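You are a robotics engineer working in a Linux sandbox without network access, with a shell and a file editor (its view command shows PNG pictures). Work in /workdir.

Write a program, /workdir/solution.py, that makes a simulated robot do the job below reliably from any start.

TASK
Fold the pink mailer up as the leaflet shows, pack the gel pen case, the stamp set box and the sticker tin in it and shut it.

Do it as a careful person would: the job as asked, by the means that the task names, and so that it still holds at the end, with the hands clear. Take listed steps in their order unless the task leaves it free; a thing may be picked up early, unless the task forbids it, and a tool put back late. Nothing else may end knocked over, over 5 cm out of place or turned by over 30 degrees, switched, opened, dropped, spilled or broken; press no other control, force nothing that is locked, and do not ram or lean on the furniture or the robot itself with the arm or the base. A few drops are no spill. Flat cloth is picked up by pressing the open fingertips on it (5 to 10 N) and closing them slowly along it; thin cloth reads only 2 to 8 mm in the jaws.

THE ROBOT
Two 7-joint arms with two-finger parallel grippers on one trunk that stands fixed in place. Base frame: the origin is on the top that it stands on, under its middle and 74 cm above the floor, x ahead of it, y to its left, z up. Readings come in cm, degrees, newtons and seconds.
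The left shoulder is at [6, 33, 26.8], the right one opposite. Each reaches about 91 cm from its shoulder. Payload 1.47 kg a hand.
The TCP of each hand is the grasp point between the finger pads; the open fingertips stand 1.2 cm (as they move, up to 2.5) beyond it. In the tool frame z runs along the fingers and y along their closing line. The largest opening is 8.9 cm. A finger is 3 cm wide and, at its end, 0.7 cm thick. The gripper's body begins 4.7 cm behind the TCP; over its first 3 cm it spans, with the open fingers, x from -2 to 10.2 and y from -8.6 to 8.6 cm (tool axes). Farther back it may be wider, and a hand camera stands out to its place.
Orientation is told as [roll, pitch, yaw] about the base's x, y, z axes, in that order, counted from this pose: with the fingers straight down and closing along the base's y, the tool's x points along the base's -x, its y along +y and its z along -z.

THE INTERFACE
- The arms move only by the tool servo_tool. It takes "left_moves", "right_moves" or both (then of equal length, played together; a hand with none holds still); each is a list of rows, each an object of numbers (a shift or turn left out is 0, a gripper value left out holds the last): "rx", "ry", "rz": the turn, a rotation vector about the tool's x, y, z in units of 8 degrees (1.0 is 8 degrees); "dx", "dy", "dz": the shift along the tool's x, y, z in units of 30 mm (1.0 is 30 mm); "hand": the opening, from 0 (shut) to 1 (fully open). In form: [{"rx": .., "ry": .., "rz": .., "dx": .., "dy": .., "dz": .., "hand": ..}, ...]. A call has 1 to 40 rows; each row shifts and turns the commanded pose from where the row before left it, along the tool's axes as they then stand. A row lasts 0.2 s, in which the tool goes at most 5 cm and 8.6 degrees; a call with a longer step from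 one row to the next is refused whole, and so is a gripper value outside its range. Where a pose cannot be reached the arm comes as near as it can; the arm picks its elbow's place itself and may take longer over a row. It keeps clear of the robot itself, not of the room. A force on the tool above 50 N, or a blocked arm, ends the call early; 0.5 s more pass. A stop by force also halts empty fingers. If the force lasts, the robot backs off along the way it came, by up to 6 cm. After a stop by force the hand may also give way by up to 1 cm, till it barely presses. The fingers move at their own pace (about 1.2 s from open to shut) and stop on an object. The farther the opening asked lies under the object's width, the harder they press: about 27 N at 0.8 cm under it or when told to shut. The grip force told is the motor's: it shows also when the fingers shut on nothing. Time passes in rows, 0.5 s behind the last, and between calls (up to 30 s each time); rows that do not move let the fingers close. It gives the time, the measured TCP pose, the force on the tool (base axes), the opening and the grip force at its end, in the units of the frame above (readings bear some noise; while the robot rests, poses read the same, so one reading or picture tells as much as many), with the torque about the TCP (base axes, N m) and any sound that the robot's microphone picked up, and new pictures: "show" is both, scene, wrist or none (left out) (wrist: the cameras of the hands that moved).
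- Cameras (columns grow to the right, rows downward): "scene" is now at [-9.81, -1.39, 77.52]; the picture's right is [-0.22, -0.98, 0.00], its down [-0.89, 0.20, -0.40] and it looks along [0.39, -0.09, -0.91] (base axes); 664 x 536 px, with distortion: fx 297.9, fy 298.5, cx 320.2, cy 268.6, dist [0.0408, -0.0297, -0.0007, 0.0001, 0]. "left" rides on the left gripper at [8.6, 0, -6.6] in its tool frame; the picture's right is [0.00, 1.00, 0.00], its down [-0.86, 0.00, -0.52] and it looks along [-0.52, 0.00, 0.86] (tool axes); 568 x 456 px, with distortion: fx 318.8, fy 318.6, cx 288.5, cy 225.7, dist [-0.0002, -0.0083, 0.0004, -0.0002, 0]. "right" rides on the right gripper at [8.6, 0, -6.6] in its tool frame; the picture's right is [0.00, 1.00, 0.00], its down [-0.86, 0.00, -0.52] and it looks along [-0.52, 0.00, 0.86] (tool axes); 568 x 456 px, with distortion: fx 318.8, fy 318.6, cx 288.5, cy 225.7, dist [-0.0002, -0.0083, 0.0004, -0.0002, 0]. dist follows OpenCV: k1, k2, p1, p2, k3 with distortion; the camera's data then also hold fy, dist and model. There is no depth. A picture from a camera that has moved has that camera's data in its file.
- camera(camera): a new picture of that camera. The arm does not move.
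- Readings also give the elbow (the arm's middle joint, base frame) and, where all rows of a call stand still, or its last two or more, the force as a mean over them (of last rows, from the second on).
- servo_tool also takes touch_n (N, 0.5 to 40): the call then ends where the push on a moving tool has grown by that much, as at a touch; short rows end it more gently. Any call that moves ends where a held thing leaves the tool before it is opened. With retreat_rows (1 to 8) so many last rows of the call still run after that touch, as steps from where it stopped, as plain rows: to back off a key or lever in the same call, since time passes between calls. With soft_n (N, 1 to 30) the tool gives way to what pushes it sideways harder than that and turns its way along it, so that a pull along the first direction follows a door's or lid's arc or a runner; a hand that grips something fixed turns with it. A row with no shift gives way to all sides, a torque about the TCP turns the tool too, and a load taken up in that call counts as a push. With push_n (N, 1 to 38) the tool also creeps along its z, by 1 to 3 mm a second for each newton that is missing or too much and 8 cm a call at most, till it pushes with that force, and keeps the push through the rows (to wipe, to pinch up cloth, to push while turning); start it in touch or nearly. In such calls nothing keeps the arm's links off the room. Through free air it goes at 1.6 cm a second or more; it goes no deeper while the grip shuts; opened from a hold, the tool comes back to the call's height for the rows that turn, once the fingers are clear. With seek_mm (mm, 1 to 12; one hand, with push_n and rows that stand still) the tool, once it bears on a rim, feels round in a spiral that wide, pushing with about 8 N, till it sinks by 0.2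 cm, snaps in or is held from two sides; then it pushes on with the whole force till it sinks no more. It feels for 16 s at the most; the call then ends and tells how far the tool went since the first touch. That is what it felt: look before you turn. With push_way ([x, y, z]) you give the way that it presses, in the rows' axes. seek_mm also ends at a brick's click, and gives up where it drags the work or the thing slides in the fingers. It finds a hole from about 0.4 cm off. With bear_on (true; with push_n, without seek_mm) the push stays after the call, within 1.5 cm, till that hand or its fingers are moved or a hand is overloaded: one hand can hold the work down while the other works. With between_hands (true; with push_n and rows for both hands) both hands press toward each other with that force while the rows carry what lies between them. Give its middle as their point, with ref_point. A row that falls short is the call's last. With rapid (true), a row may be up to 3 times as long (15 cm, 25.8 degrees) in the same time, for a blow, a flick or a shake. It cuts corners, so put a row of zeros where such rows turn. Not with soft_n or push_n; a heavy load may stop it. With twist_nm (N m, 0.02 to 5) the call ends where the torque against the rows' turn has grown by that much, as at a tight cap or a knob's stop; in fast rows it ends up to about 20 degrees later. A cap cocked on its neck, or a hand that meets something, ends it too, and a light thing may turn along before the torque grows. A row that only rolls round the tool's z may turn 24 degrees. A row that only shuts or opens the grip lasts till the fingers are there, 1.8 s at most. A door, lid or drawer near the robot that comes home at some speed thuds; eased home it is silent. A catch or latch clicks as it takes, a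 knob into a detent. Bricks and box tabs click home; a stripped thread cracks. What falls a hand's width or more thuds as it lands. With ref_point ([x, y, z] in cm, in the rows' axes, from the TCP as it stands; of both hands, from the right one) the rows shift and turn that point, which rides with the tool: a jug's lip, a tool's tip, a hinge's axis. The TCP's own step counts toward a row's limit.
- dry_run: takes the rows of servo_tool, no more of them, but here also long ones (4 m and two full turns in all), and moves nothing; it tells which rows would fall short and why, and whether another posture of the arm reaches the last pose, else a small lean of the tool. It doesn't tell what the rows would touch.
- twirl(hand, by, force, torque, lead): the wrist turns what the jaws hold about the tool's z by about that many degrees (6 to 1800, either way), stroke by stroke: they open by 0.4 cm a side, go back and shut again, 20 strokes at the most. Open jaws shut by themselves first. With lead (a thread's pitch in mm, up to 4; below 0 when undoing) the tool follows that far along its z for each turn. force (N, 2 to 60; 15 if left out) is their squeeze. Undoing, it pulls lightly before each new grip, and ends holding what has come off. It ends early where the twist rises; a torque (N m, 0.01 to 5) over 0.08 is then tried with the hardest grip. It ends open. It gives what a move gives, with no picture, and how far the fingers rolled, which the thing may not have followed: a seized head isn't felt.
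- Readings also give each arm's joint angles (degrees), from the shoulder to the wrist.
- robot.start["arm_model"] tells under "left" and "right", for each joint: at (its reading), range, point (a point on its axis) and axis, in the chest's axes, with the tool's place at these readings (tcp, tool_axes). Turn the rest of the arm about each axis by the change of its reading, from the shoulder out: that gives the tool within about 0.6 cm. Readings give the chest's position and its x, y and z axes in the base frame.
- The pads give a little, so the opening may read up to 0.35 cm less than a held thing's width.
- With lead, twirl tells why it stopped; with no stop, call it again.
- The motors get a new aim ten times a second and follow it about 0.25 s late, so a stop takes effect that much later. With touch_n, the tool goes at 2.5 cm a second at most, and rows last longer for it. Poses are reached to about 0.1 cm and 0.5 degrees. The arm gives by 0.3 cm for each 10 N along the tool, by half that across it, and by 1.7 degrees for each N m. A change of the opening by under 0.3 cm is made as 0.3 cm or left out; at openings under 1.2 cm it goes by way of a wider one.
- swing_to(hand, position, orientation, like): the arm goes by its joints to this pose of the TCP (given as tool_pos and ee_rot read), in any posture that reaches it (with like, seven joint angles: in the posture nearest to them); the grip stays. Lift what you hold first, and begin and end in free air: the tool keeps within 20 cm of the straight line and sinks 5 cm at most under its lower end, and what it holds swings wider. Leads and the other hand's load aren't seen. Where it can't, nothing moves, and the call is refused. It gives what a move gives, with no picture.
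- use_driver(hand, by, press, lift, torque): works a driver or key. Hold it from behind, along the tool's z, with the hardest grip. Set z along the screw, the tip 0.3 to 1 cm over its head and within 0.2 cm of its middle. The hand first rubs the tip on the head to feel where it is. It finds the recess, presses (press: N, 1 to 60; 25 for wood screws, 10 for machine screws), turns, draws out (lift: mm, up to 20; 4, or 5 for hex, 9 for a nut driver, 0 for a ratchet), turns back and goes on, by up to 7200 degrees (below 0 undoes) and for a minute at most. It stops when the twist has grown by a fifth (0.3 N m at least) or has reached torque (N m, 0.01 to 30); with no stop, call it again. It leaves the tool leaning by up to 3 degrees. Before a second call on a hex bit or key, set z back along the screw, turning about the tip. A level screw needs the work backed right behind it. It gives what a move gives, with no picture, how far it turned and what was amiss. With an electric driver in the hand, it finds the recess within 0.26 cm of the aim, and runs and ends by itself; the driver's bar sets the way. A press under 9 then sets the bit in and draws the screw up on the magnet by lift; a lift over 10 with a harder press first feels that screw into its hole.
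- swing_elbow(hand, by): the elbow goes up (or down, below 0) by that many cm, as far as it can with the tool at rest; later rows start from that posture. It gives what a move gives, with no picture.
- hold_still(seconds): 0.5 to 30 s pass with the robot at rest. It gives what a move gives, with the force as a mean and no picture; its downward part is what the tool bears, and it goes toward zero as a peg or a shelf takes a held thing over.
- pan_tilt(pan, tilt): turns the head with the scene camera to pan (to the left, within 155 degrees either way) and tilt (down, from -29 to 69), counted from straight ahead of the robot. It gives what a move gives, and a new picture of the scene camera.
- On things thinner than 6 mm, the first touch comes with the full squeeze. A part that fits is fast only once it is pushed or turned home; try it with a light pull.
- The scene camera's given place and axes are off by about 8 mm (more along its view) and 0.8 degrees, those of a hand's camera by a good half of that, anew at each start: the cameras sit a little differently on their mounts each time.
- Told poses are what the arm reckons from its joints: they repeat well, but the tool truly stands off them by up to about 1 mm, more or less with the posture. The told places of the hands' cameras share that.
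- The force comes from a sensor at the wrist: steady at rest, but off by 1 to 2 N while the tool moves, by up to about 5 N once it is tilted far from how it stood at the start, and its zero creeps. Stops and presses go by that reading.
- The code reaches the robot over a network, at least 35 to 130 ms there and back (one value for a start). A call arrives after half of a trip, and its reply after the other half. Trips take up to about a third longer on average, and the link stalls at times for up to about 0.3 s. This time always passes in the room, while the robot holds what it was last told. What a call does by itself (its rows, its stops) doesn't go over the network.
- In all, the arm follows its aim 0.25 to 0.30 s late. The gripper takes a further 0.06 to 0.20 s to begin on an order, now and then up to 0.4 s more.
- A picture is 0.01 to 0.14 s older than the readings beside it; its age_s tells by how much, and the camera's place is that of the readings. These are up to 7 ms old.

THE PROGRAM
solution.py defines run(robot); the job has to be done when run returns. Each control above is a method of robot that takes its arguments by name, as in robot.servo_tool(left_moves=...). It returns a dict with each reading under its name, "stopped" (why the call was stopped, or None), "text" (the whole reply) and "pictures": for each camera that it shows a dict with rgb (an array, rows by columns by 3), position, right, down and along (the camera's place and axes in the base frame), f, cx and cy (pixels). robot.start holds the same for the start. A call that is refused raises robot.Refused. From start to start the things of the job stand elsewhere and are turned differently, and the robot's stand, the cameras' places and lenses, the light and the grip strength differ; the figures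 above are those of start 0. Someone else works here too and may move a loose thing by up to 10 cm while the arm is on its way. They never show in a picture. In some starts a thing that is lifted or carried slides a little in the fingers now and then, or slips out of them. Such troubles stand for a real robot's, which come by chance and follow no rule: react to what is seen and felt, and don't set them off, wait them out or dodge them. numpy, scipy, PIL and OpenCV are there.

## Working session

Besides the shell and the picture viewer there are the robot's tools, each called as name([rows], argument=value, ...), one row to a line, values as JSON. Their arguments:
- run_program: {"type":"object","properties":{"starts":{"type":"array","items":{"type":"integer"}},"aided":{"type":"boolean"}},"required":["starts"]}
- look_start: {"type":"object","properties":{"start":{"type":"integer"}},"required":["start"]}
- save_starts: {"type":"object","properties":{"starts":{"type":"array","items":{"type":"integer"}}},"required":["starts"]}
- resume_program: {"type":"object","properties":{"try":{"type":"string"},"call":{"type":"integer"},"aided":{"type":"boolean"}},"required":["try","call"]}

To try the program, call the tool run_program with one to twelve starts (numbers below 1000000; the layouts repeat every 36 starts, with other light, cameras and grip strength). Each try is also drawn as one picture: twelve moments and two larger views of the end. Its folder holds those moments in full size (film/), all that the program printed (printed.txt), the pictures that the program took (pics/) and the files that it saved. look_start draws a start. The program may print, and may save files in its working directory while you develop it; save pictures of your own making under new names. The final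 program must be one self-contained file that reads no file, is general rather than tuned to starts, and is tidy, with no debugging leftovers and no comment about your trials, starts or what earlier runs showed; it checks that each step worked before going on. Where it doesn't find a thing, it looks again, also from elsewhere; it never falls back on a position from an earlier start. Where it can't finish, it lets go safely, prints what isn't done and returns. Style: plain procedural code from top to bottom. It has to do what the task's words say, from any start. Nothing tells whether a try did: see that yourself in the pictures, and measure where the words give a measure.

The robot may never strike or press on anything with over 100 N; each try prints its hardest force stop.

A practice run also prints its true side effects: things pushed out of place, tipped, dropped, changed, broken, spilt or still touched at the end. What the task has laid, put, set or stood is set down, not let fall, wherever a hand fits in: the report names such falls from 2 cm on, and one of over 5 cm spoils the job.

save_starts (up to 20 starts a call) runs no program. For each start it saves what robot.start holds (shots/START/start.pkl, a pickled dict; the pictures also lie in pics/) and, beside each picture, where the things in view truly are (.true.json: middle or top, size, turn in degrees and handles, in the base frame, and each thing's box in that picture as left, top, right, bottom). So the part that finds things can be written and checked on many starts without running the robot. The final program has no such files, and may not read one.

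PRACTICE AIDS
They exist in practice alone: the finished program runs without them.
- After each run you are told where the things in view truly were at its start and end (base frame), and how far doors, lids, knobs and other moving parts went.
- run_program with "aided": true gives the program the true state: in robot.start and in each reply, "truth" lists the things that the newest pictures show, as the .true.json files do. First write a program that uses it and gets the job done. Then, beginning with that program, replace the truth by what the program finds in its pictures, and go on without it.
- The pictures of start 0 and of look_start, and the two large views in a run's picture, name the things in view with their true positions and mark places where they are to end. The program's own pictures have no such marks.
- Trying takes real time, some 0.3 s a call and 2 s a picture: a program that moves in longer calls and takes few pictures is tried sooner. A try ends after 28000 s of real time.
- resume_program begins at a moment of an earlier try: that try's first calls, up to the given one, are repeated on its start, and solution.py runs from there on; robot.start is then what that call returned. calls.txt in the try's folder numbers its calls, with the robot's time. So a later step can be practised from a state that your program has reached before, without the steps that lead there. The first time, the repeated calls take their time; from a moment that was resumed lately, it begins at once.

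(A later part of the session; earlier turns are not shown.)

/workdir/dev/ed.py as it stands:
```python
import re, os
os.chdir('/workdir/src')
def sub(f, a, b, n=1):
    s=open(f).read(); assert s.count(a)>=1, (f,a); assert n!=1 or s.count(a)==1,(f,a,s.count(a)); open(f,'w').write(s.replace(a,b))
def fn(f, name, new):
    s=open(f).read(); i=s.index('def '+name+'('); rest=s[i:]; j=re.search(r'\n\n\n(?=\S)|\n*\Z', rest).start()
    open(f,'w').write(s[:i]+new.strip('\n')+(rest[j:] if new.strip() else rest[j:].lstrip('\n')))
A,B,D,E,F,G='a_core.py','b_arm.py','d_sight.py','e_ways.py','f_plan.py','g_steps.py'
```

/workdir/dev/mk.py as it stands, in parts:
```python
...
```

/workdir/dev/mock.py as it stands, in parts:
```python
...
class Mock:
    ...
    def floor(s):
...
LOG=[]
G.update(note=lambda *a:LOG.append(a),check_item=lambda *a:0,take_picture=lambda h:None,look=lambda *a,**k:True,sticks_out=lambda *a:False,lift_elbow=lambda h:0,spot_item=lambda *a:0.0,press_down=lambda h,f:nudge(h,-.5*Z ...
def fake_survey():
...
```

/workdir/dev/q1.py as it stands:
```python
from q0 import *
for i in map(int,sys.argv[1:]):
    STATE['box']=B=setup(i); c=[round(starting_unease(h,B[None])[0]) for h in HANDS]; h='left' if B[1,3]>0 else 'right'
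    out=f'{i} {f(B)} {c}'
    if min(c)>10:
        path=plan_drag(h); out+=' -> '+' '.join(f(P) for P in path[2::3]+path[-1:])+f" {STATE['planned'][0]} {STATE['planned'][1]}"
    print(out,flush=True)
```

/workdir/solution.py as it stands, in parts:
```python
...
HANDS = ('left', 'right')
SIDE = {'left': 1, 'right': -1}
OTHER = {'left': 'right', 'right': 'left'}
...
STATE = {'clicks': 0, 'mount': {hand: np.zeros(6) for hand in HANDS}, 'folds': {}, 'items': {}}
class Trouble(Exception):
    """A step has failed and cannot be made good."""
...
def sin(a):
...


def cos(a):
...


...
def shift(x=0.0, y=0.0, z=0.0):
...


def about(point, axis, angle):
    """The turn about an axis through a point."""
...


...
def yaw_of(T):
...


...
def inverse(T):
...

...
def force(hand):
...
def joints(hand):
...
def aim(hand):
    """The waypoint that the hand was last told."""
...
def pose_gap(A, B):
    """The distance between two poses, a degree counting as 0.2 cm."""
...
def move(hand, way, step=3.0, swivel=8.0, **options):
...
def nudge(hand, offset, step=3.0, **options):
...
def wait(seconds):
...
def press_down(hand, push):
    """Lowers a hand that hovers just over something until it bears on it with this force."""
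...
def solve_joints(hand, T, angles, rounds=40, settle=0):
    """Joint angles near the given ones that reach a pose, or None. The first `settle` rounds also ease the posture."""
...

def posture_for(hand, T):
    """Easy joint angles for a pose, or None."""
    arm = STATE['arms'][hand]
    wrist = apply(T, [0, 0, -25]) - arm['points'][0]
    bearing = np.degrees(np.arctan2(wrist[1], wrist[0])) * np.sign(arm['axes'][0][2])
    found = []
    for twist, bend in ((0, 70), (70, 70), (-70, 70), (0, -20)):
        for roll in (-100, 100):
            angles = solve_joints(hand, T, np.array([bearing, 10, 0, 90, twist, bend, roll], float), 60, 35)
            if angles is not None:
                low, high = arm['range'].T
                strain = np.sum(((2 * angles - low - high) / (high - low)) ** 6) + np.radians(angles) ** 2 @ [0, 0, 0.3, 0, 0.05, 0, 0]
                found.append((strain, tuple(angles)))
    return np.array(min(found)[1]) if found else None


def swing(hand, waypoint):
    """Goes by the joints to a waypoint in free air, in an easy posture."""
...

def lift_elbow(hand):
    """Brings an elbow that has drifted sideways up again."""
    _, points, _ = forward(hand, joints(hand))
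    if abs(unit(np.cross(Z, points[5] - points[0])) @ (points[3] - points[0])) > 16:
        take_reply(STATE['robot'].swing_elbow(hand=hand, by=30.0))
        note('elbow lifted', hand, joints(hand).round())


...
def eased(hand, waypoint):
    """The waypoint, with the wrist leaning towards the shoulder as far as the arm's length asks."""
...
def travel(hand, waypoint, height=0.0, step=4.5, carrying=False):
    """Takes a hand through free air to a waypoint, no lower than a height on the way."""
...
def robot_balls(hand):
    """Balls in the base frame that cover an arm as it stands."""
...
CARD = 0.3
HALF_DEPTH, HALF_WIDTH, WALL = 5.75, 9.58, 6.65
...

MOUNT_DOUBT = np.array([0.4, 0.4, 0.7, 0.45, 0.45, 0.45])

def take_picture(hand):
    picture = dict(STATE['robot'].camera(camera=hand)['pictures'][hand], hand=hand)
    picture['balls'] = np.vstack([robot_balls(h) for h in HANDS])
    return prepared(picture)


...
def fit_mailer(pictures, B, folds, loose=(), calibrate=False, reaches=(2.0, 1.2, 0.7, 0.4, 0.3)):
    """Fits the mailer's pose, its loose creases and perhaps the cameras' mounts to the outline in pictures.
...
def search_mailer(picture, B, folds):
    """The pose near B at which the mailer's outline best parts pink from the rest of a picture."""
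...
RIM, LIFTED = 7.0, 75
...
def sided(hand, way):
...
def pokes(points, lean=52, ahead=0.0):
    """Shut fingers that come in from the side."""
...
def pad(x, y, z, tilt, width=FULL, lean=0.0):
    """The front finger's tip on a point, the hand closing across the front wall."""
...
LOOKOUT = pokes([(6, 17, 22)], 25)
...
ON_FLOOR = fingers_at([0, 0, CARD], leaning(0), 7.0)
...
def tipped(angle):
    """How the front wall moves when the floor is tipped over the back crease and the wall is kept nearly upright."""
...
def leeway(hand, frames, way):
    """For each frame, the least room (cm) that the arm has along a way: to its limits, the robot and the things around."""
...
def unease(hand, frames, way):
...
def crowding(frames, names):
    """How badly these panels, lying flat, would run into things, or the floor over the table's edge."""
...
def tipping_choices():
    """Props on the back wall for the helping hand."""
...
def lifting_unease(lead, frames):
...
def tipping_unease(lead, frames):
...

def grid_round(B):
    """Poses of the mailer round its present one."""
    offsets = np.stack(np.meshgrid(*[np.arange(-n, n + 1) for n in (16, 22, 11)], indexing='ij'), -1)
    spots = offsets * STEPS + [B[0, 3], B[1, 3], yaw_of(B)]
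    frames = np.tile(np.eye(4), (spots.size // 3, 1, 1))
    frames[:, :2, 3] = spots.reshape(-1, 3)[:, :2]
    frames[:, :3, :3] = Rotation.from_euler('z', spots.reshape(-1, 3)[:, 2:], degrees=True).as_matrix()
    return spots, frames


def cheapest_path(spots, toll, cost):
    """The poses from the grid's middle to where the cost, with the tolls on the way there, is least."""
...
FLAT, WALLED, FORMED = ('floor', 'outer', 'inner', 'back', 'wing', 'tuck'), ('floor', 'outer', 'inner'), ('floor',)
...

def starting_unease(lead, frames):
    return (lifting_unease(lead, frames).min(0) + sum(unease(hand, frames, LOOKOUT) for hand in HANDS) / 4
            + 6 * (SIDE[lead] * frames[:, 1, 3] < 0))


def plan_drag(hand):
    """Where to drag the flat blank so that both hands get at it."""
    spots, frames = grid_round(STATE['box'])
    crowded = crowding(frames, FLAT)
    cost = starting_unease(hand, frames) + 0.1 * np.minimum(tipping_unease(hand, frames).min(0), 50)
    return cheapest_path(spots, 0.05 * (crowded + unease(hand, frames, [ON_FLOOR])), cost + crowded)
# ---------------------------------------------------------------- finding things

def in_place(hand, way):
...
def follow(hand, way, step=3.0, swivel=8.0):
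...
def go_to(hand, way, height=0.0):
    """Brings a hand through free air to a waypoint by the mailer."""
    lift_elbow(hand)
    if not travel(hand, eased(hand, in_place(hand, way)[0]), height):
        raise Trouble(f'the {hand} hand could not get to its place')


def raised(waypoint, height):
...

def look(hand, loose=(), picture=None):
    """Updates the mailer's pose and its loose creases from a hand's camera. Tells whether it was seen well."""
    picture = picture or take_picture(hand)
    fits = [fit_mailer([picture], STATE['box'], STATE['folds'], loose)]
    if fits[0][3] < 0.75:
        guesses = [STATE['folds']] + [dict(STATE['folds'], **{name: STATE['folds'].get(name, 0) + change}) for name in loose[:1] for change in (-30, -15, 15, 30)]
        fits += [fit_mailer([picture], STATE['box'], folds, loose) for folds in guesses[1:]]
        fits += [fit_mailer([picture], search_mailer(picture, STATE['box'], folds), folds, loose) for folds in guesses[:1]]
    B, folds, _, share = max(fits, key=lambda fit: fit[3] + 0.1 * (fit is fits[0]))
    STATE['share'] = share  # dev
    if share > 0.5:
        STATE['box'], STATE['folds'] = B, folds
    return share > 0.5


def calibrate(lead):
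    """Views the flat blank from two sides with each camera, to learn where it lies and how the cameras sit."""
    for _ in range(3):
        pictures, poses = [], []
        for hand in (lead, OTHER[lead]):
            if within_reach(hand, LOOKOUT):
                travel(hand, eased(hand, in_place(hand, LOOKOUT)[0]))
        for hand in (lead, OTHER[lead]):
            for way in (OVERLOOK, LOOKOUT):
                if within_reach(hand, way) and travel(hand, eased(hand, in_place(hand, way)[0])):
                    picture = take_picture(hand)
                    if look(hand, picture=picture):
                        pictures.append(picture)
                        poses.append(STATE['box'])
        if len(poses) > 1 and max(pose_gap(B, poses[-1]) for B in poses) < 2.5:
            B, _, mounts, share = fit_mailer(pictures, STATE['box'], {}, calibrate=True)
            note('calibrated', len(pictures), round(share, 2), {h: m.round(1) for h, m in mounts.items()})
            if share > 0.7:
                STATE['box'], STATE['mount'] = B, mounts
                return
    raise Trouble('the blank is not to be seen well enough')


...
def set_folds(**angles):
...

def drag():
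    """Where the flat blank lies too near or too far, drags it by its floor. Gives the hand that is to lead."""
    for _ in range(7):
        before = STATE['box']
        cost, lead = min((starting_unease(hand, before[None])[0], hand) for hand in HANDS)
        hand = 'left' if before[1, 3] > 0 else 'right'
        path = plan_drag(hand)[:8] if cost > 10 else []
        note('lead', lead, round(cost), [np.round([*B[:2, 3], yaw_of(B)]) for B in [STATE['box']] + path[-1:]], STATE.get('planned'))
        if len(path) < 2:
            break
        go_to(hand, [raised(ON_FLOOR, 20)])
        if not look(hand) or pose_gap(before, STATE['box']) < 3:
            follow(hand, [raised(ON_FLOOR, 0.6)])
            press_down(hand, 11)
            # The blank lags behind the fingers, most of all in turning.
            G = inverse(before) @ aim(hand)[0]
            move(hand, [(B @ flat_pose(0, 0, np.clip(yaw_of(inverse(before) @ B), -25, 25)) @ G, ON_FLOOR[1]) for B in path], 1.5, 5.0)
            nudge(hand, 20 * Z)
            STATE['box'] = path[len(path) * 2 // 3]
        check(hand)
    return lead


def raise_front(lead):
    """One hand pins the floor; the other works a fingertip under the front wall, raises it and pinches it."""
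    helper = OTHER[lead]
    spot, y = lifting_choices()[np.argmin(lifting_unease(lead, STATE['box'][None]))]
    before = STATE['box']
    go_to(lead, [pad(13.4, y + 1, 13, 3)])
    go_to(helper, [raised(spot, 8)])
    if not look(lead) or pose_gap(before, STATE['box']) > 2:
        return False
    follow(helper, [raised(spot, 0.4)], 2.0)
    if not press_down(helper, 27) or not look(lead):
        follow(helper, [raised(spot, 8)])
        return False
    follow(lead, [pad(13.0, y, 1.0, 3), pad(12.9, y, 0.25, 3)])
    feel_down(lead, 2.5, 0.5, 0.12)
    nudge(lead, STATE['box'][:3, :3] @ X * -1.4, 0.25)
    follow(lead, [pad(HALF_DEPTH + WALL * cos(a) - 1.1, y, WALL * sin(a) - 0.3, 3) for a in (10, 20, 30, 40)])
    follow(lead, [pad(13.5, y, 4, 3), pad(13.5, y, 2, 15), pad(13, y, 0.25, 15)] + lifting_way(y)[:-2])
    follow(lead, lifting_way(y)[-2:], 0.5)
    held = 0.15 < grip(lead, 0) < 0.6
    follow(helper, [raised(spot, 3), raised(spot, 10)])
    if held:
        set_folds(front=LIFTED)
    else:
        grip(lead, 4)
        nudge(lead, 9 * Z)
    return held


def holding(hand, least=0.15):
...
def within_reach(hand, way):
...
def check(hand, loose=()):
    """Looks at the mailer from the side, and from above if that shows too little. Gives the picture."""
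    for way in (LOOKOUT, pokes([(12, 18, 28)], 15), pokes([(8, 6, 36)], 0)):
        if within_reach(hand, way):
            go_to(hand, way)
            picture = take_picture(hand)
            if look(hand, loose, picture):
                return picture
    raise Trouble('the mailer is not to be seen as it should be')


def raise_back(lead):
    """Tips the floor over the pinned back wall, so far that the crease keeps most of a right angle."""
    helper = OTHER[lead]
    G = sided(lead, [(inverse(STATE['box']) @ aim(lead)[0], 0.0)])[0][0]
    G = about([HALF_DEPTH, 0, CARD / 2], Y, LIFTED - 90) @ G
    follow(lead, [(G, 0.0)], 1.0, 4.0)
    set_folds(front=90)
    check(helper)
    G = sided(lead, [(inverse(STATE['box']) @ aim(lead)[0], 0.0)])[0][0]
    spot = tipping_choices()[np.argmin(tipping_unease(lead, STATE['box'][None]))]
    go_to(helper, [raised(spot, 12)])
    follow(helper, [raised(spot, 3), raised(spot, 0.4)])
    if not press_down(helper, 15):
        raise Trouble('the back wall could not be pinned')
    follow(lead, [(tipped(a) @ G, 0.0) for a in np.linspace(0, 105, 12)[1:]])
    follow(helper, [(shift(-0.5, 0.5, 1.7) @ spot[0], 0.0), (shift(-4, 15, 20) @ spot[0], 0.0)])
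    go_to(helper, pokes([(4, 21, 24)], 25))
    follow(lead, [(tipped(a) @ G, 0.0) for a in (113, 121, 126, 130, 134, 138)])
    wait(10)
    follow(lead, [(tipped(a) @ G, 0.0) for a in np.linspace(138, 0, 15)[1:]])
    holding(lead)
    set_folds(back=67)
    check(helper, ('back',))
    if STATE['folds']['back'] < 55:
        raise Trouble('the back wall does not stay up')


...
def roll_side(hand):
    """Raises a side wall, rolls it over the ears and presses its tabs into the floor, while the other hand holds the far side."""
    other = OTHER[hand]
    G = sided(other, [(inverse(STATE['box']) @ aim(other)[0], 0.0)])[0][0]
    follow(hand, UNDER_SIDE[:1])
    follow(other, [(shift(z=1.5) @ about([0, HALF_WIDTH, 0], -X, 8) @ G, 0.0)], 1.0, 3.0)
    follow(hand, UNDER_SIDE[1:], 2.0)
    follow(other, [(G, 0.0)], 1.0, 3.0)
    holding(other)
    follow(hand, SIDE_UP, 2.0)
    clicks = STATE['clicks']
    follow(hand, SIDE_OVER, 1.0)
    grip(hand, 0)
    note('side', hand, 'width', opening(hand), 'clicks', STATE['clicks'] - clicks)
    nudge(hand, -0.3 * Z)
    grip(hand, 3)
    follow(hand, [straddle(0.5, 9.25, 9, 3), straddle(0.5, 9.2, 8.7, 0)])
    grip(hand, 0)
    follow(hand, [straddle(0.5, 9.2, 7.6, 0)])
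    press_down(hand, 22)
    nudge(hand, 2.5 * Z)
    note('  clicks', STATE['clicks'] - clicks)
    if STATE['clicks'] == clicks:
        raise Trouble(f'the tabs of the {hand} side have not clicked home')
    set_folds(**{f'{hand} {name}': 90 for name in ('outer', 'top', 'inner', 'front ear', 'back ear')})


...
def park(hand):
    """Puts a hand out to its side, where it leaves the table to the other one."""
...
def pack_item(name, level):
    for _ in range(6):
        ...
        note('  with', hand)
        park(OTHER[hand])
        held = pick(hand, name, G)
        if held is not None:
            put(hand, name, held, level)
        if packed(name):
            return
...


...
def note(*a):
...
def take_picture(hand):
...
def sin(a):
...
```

```bash
cd /workdir/dev; cat > /tmp/e.py <<'EOF'
exec(open('/workdir/dev/ed.py').read())
sub(G,'''    nudge(lead, STATE['box'][:3, :3] @ X * -1.4, 0.25)
    follow(lead, [pad(HALF_DEPTH + WALL * cos(a) - 1.1, y, WALL * sin(a) - 0.3, 3) for a in (10, 20, 30, 40)])
''','''    for inward, down in ((1.0, 0.25), (0.5, 0.1)):
        nudge(lead, STATE['box'][:3, :3] @ [-inward, 0, -down], 0.2)
    follow(lead, [pad(HALF_DEPTH + WALL * cos(a) - 1.1, y, WALL * sin(a) - 0.3, 3) for a in (4, 10, 20, 30, 40)], 0.5)
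''')
fn(G,'raise_back','''
def own_grip(hand):
    """The pose that a hand holds in the mailer's frame, as the left hand's."""
    return sided(hand, [(inverse(STATE['box']) @ aim(hand)[0], 0.0)])[0][0]


def tip_floor(lead):
    """Tips the floor over the pinned back wall, so far that the crease keeps most of a right angle, and lays it down again."""
    helper, G, zero = OTHER[lead], own_grip(lead), force(lead)[2]
    spot = tipping_choices()[np.argmin(tipping_unease(lead, STATE['box'][None]))]
    go_to(helper, [raised(spot, 12)])
    follow(helper, [raised(spot, 3), raised(spot, 0.4)])
    if not press_down(helper, 15):
        raise Trouble('the back wall could not be pinned')
    follow(lead, [(tipped(a) @ G, 0.0) for a in np.linspace(0, 105, 12)[1:]])
    # Once the helper has gone, only the pressure on the floor keeps the back wall from sliding.
    sunk = 0.0
    while sunk < 0.7 and force(lead)[2] - zero < 11:
        sunk += 0.12
        nudge(lead, -0.12 * Z)
    follow(helper, [(shift(-0.5, 0.5, 1.7) @ spot[0], 0.0), (shift(-4, 15, 20) @ spot[0], 0.0)])
    go_to(helper, pokes([(4, 21, 24)], 25))
    for angles in ((110, 115), (120, 125), (130, 134, 138)):
        note('  tip', angles[0], round(sunk, 2), force(lead).round())
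        if not move(lead, in_place(lead, [(shift(z=-sunk * (138 - a) / 33) @ tipped(a) @ G, 0.0) for a in angles])) or force(lead)[2] - zero > 30:
            break
    else:
        wait(10)
    follow(lead, [(tipped(a) @ G, 0.0) for a in np.linspace(angles[0], 0, 14)[1:]])


def raise_back(lead):
    helper = OTHER[lead]
    follow(lead, [(about([HALF_DEPTH, 0, CARD / 2], Y, LIFTED - 90) @ own_grip(lead), 0.0)], 1.0, 4.0)
    set_folds(front=90)
    check(helper)
    for _ in range(3):
        tip_floor(lead)
        holding(lead)
        set_folds(back=66)
        check(helper, ('back',))
        if STATE['folds']['back'] > 57:
            return
    raise Trouble('the back wall does not stay up')
''')
sub(G,"    G = sided(other, [(inverse(STATE['box']) @ aim(other)[0], 0.0)])[0][0]\n","    G = own_grip(other)\n")
sub(G,'''    """Brings a hand through free air to a waypoint by the mailer."""
    lift_elbow(hand)
''','''    """Brings a hand through free air to a waypoint by the mailer."""
''')
sub(G,"    lift_elbow(hand)\n    here, B","    here, B")
sub(G,"        park(OTHER[hand])\n","        park(OTHER[hand])\n        untwist(hand)\n")
sub(G,'''            go_to(hand, way)
            picture = take''','''            go_to(hand, way)
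            untwist(hand)
            picture = take''')
sub(G,'''                if within_reach(hand, way) and travel(hand, eased(hand, in_place(hand, way)[0])):
''','''                if within_reach(hand, way) and travel(hand, eased(hand, in_place(hand, way)[0])):
                    untwist(hand)
''')
fn(B,'lift_elbow','''
def untwist(hand):
    """Where a free arm has wound itself into a strained posture, swings it into an easy one, high over the table."""
    here, now = aim(hand), strain(hand, joints(hand))
    if now < 1.0:
        return
    above = eased(hand, (shift(z=max(40 - here[0][2, 3], 0)) @ here[0], here[1]))
    angles = posture_for(hand, above[0])
    if angles is not None and strain(hand, angles) < now - 0.7:
        note('untwist', hand, joints(hand).round(), angles.round())
        move(hand, [above], 4.5)
        swing(hand, above)
        move(hand, [here], 4.5)
''')
sub(B,'''def posture_for(''','''def strain(hand, angles):
    low, high = STATE['arms'][hand]['range'].T
    return np.sum(((2 * angles - low - high) / (high - low)) ** 6) + np.radians(angles) ** 2 @ [0, 0, 0.3, 0, 0.05, 0, 0]


def posture_for(''')
sub(B,'''            angles = solve_joints(hand, T, np.array([bearing, 10, 0, 90, twist, bend, roll], float), 60, 35)
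            if angles is not None:
                low, high = arm['range'].T
                strain = np.sum(((2 * angles - low - high) / (high - low)) ** 6) + np.radians(angles) ** 2 @ [0, 0, 0.3, 0, 0.05, 0, 0]
                found.append((strain, tuple(angles)))
    return np.array(min(found)[1]) if found else None''','''            found.append(solve_joints(hand, T, np.array([bearing, 10, 0, 90, twist, bend, roll], float), 60, 35))
    return min((angles for angles in found if angles is not None), key=lambda angles: strain(hand, angles), default=None)''')
sub(D,"np.vstack([robot_balls(h) for h in HANDS])","np.vstack([robot_balls(h) for h in HANDS] + [POST])")
sub(D,"MOUNT_DOUBT =","POST = np.array([(-7, 0, z, 5.0) for z in range(0, 45, 4)])\nMOUNT_DOUBT =")
fn(G,'look','''
def look(hand, loose=(), picture=None):
    """Updates the mailer's pose and its loose creases from a hand's camera. Tells whether it was seen well."""
    picture = picture or take_picture(hand)
    B, folds, rough = STATE['box'], STATE['folds'], not STATE['mount'][hand].any()
    fits = [fit_mailer([picture], B, folds, loose, rough)]
    if fits[0][3] < 0.75:
        guesses = [(B, dict(folds, **{name: folds.get(name, 0) + change})) for name in loose[:1] for change in (-45, -30, -15, 15, 30)]
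        fits += [fit_mailer([picture], *guess, loose, rough) for guess in guesses + [(search_mailer(picture, B, folds), folds)]]
    B, folds, _, share = max(fits, key=lambda fit: fit[3] + 0.1 * (fit is fits[0]))
    STATE['share'] = share  # dev
    if share > 0.5:
        STATE['box'], STATE['folds'] = B, folds
    return share > 0.5
''')
fn(F,'starting_unease','''
def starting_unease(lead, frames):
    return lifting_unease(lead, frames).min(0) + unease(OTHER[lead], frames, LOOKOUT) / 8 + 6 * (SIDE[lead] * frames[:, 1, 3] < 0)
''')
fn(F,'plan_drag','''
def plan_drag(hand):
    """Where to drag the flat blank so that both hands get at it. Dragging does not turn it."""
    spots, frames = grid_round(STATE['box'], 0)
    crowded = crowding(frames, FLAT)
    cost = np.min([starting_unease(lead, frames) for lead in HANDS], 0)
    return cheapest_path(spots, 0.1 * (crowded + unease(hand, frames, [ON_FLOOR])), cost + crowded)
''')
sub(F,"def grid_round(B):","def grid_round(B, turns=11):")
sub(F,"for n in (16, 22, 11)]","for n in (16, 22, turns)]")
fn(G,'drag','''
def drag():
    """Where the flat blank lies too near or too far, drags it by its floor. Gives the hand that is to lead."""
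    for _ in range(6):
        before = STATE['box']
        cost, lead = min((starting_unease(hand, before[None])[0], hand) for hand in HANDS)
        hand = max(HANDS, key=lambda hand: leeway(hand, before[None], [ON_FLOOR])[0])
        path = plan_drag(hand)[:7] if cost > 12 else []
        note('lead', lead, round(cost), [np.round([*B[:2, 3], yaw_of(B)]) for B in [STATE['box']] + path[-1:]], STATE.get('planned'))
        if len(path) < 2:
            break
        go_to(hand, [raised(ON_FLOOR, 20)])
        if look(hand) and pose_gap(before, STATE['box']) < 3:
            follow(hand, [raised(ON_FLOOR, 0.6)])
            press_down(hand, 11)
            G = inverse(before) @ aim(hand)[0]
            move(hand, [(B @ G, ON_FLOOR[1]) for B in path], 1.5)
            nudge(hand, 20 * Z)
            STATE['box'] = path[len(path) * 2 // 3]
        if not look(hand):
            check(hand)
    return lead
''')
EOF
python3 /tmp/e.py; cd /workdir/dev; sed -i "s/h='left' if B\[1,3\]>0 else 'right'/h=max(HANDS,key=lambda h:leeway(h,B[None],[ON_FLOOR])[0])/; s/min(c)>10/min(c)>12/" q1.py; sed -i 's/lift_elbow=lambda h:0/untwist=lambda h:0/' mock.py; python3 q1.py 3 6 7 10 11 16 17 19 23 29 30 | sed 's/  */ /g'; python3 mk.py 060_start2:28 old=raise_front,own_grip,tip_floor,raise_back; cat >> ../solution.py <<'E'
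def fold_ears(*a): raise Trouble('end')
E
```

```text
3 ( 68 -44 16) [2141, 564] -> ( 68 -48 16) ( 66 -53 16) ( 62 -57 16) ( 57 -57 16) ( 53 -57 16) ( 48 -57 16) ( 44 -54 16) ( 44 -54 16) 2.5 9.4
6 ( 20 9 40) [19, 83] -> ( 25 10 40) ( 25 10 40) 0.3 0.0
7 ( 37 -55 14) [1188, 3]
10 ( 25 -18 -34) [141, 0]
11 ( 18 -16 -45) [218, 211] -> ( 22 -20 -45) ( 25 -21 -45) 0.9 1.7
16 ( 28 -55 -8) [1365, 8]
17 ( 34 -48 -35) [1518, 54] -> ( 29 -43 -35) ( 28 -38 -35) ( 28 -36 -35) 1.0 0.1
19 ( 44 -57 -3) [1985, 66] -> ( 45 -52 -3) ( 45 -51 -3) 52.4 78.4
23 ( 23 -31 32) [33, 8]
29 ( 28 -53 -14) [1326, 8]
30 ( 35 -51 -31) [1780, 65] -> ( 31 -52 -31) ( 26 -52 -31) ( 22 -52 -31) ( 17 -50 -31) ( 17 -50 -31) 1.9 7.8
```

resume_program(try="060_start2", call=28, aided=true)

```text
start 2: the program ran to its end; ended at 241 s after 100 calls; force stops 0; side effects: none; picture: runs/062_start2/film.png
truly, at the start (base frame, cm): pink mailer middle [29.5, -10.8, 0.2], turned 125.0 degrees; gel pen case middle [21.9, 25.5, 1.4], turned 91.0 degrees; pink mailer inside top [29.2, -11.0, 0.3], turned 125.0 degrees; stamp set box middle [30.4, 25.7, 1.5], turned 91.0 degrees; sticker tin middle [38.9, 25.8, 1.4], turned 91.0 degrees; pink mailer left front ear middle [43.7, -15.3, 0.2], turned to -0.0 degrees (shut 90.0, open 0.0); pink mailer front wall middle [37.0, -5.6, 0.2], turned to 0.0 degrees (shut 90.0, open 0.0); pink mailer left outer wall middle [37.0, -21.4, 0.2], turned to -0.0 degrees (shut 90.0, open 0.0); pink mailer left wall top middle [39.1, -24.4, 0.2], turned to 0.0 degrees (shut 90.0, open 0.0); pink mailer left inner wall middle [41.2, -27.4, 0.2], turned to 0.0 degrees (shut 90.0, open 0.0); order board middle [30.4, 25.7, 0.3], turned 91.0 degrees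; pink mailer right front ear middle [30.1, 4.0, 0.2], turned to -0.0 degrees (shut 90.0, open 0.0); burnisher middle [41.5, 54.0, 1.2], turned 94.0 degrees; pink mailer left back ear middle [29.0, -25.6, 0.2], turned to 0.0 degrees (shut 90.0, open 0.0); pink mailer back wall middle [22.1, -16.1, 0.2], turned to -0.0 degrees (shut 90.0, open 0.0); pink mailer right outer wall middle [22.1, -0.2, 0.2], turned to -0.0 degrees (shut 90.0, open 0.0)
truly, at the end (base frame, cm): pink mailer middle [38.7, -11.6, 0.2], turned 87.0 degrees; gel pen case middle [21.9, 25.5, 1.4], turned 91.0 degrees; pink mailer inside top [38.3, -11.6, 0.3], turned 87.0 degrees; stamp set box middle [30.4, 25.7, 1.5], turned 91.0 degrees; sticker tin middle [38.9, 25.8, 1.4], turned 91.0 degrees; pink mailer tuck flap middle [25.7, -10.9, 19.7], turned to 0.0 degrees (shut 90.0, open 0.0); pink mailer lid middle [28.7, -11.1, 11.7], turned to 0.2 degrees (shut 90.0, open 0.0); pink mailer front wall middle [46.6, -12.0, 2.7], turned to 49.2 degrees (shut 90.0, open 0.0); pink mailer left lid wing middle [28.1, -22.0, 11.7], turned to 0.3 degrees (shut 90.0, open 0.0); pink mailer right front ear middle [47.2, -0.2, 2.6], turned to 0.0 degrees (shut 90.0, open 0.0); pink mailer left front ear middle [45.9, -23.8, 2.6], turned to -0.0 degrees (shut 90.0, open 0.0); pink mailer right lid wing middle [29.3, -0.2, 11.7], turned to 0.3 degrees (shut 90.0, open 0.0); pink mailer back wall middle [31.8, -11.3, 3.3], turned to 69.5 degrees (shut 90.0, open 0.0); pink mailer right wall top middle [39.6, 5.0, 0.2], turned to -0.0 degrees (shut 90.0, open 0.0); pink mailer right inner wall middle [39.8, 8.6, 0.2], turned to -0.0 degrees (shut 90.0, open 0.0); pink mailer right outer wall middle [39.4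, 1.3, 0.2], turned to 0.0 degrees (shut 90.0, open 0.0)
truly, parts that move: pink mailer left front ear turns from 90 (shut) to 0 (open) degrees: -0 at the start, -0 to -0 on the way, -0 at the end; pink mailer front wall turns from 90 (shut) to 0 (open) degrees: 0 at the start, -44.1 to 89.7 on the way, 49.2 at the end; pink mailer left outer wall turns from 90 (shut) to 0 (open) degrees: -0 at the start, -1.9 to 0.4 on the way, 0.2 at the end; pink mailer left wall top turns from 90 (shut) to 0 (open) degrees: 0 at the start, 0 to 0 on the way, -0 at the end; pink mailer left inner wall turns from 90 (shut) to 0 (open) degrees: 0 at the start, 0 to 0 on the way, -0 at the end; pink mailer right front ear turns from 90 (shut) to 0 (open) degrees: -0 at the start, -0 to -0 on the way, 0 at the end; pink mailer left back ear turns from 90 (shut) to 0 (open) degrees: 0 at the start, -0.7 to 0.3 on the way, 0.1 at the end; pink mailer back wall turns from 90 (shut) to 0 (open) degrees: -0 at the start, -0 to 137.4 on the way, 69.5 at the end
Not done: folding the mailer, packing it, shutting it; end.
```

```bash
cd /workdir; cat $(ls -d runs/* | tail -1)/log.txt | cut -c1-150
```

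```text
--- live 28 52.7 52.8
[53s c28] look r ok 0.96 moved(-0.0 -0.0 0) | true (0.0 0.1 z0.2 y-0 t0)
[83s c41] == drag
[83s c41] lead right 0 [array([ 30., -11.,  35.])] None
[92s c45] look r ok 0.95 moved(-0.3 -0.0 -1) | true (-0.0 0.0 z0.2 y0 t0)
[95s c47] look r ok 0.95 moved(0.0 -0.0 0) | true (-0.0 0.0 z0.2 y0 t0)
[99s c49] look l ok 0.96 moved(-0.1 0.1 0) | true (0.0 -0.0 z0.2 y0 t0)
[102s c51] look l ok 0.95 moved(0.0 -0.0 -0) | true (-0.0 0.0 z0.2 y0 t0)
[102s c51] calibrated 4 0.95 {'left': array([-0.1,  0.2,  0. , -0.5, -0. ,  0.3]), 'right': array([ 0.2, -0.3, -0.7, -0.3, -0. , -0.3])}
[102s c51] == raise_front right
[109s c54] look r ok 0.96 moved(-0.0 -0.1 0) | true (0.0 0.1 z0.2 y0 t0)
[113s c59] look r ok 0.95 moved(-0.0 -0.0 -0) | true (0.0 0.1 z0.2 y0 t0)
[135s c72] == drag
[135s c72] lead right 0 [array([ 29., -11.,  34.])] None
[144s c76] look r ok 0.98 moved(-0.3 -0.1 -2) | true (-0.1 0.0 z0.2 y-0 t0)
[148s c78] look r ok 0.96 moved(-0.1 0.1 0) | true (0.0 -0.1 z0.2 y-0 t0)
[151s c80] look l ok 0.98 moved(0.1 0.1 0) | true (-0.1 -0.2 z0.2 y-1 t0)
[154s c82] look l ok 0.95 moved(-0.1 -0.1 -0) | true (0.0 -0.0 z0.2 y-0 t0)
[154s c82] calibrated 4 0.96 {'left': array([-0.2,  0.1,  0.1, -0.6,  0. ,  0.3]), 'right': array([ 0.2, -0.4, -0.7, -0.4, -0.1, -0.2])}
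[154s c82] == raise_front right
[161s c85] look r ok 0.97 moved(-0.1 -0.1 -0) | true (0.0 0.1 z0.2 y-0 t0)
[166s c90] look r ok 0.95 moved(0.0 -0.0 0) | true (0.0 0.1 z0.2 y-0 t0)
[185s c101] plan tuck 7 [array([ 40., -12.,  -4.])] (np.float64(0.9), np.float64(0.0))
[193s c103] == raise_back right
[196s c106] look l ok 0.95 moved(0.2 -0.3 -0) | true (0.0 0.2 z0.2 y-0 t0)
[214s c118]   tip 110 0.48 [-2. -1. 18.]
[216s c119]   tip 120 0.48 [-5. -0. 16.]
[216s c120]   tip 130 0.48 [-2.  0.  6.]
[233s c125] look l ok 0.94 moved(0.2 -0.0 1) back=66 | true (-0.2 0.1 z0.2 y0 t0) back=66
[233s c125] plan inner 0 [] (np.float64(0.0), np.float64(0.1))
[233s c125] TROUBLE end
```

```bash
cd /workdir; ls; ls runs | tail -8; wc -l src/*.py; cat dev/mk.py
```

```text
dev
old
pics
runs
shots
solution.py
src
start0
v
060_start11
060_start19
060_start2
060_start3
060_start6
060_start8
061_start2
062_start2
  236 src/a_core.py
  182 src/b_arm.py
   49 src/c_blank.py
  251 src/d_sight.py
  133 src/e_ways.py
  182 src/f_plan.py
  632 src/g_steps.py
 1665 total
# mk.py [RUN:CALL] [watch=a,b] [old=f,g] [files] : joins src and dev helpers into solution.py
# old=f,g : keep the replayed run's own source, and take only these functions from src
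import sys, glob, re
new = ''.join(open(f).read() for f in sorted(glob.glob('../src/*.py')))
src = new + open('dev.py').read()
for a in sys.argv[1:]:
    if a.startswith('watch='): src += f'WATCH = {tuple(a[6:].split(","))!r}\n'
    elif a.startswith('old='):
        tail = src[src.rindex('REPLAY = ('):]
        src = open(glob.glob(f'../runs/{run}*/solution.py')[0]).read() + tail
        for n in a[4:].split(','):
            r = new[new.index(f'def {n}('):]; src += '\n' + r[:re.search(r'\n\n\n(?=\S)|\n*\Z', r).start()] + f'\nif {n!r} in TRACED: _traced({n!r})\n'
    elif ':' in a: run = a.split(':')[0]; src += f'REPLAY = ({run!r}, {a.split(":")[1]})\n'
    else: src += open(a).read()
open('../solution.py', 'w').write(src); compile(src, 'solution.py', 'exec')
```

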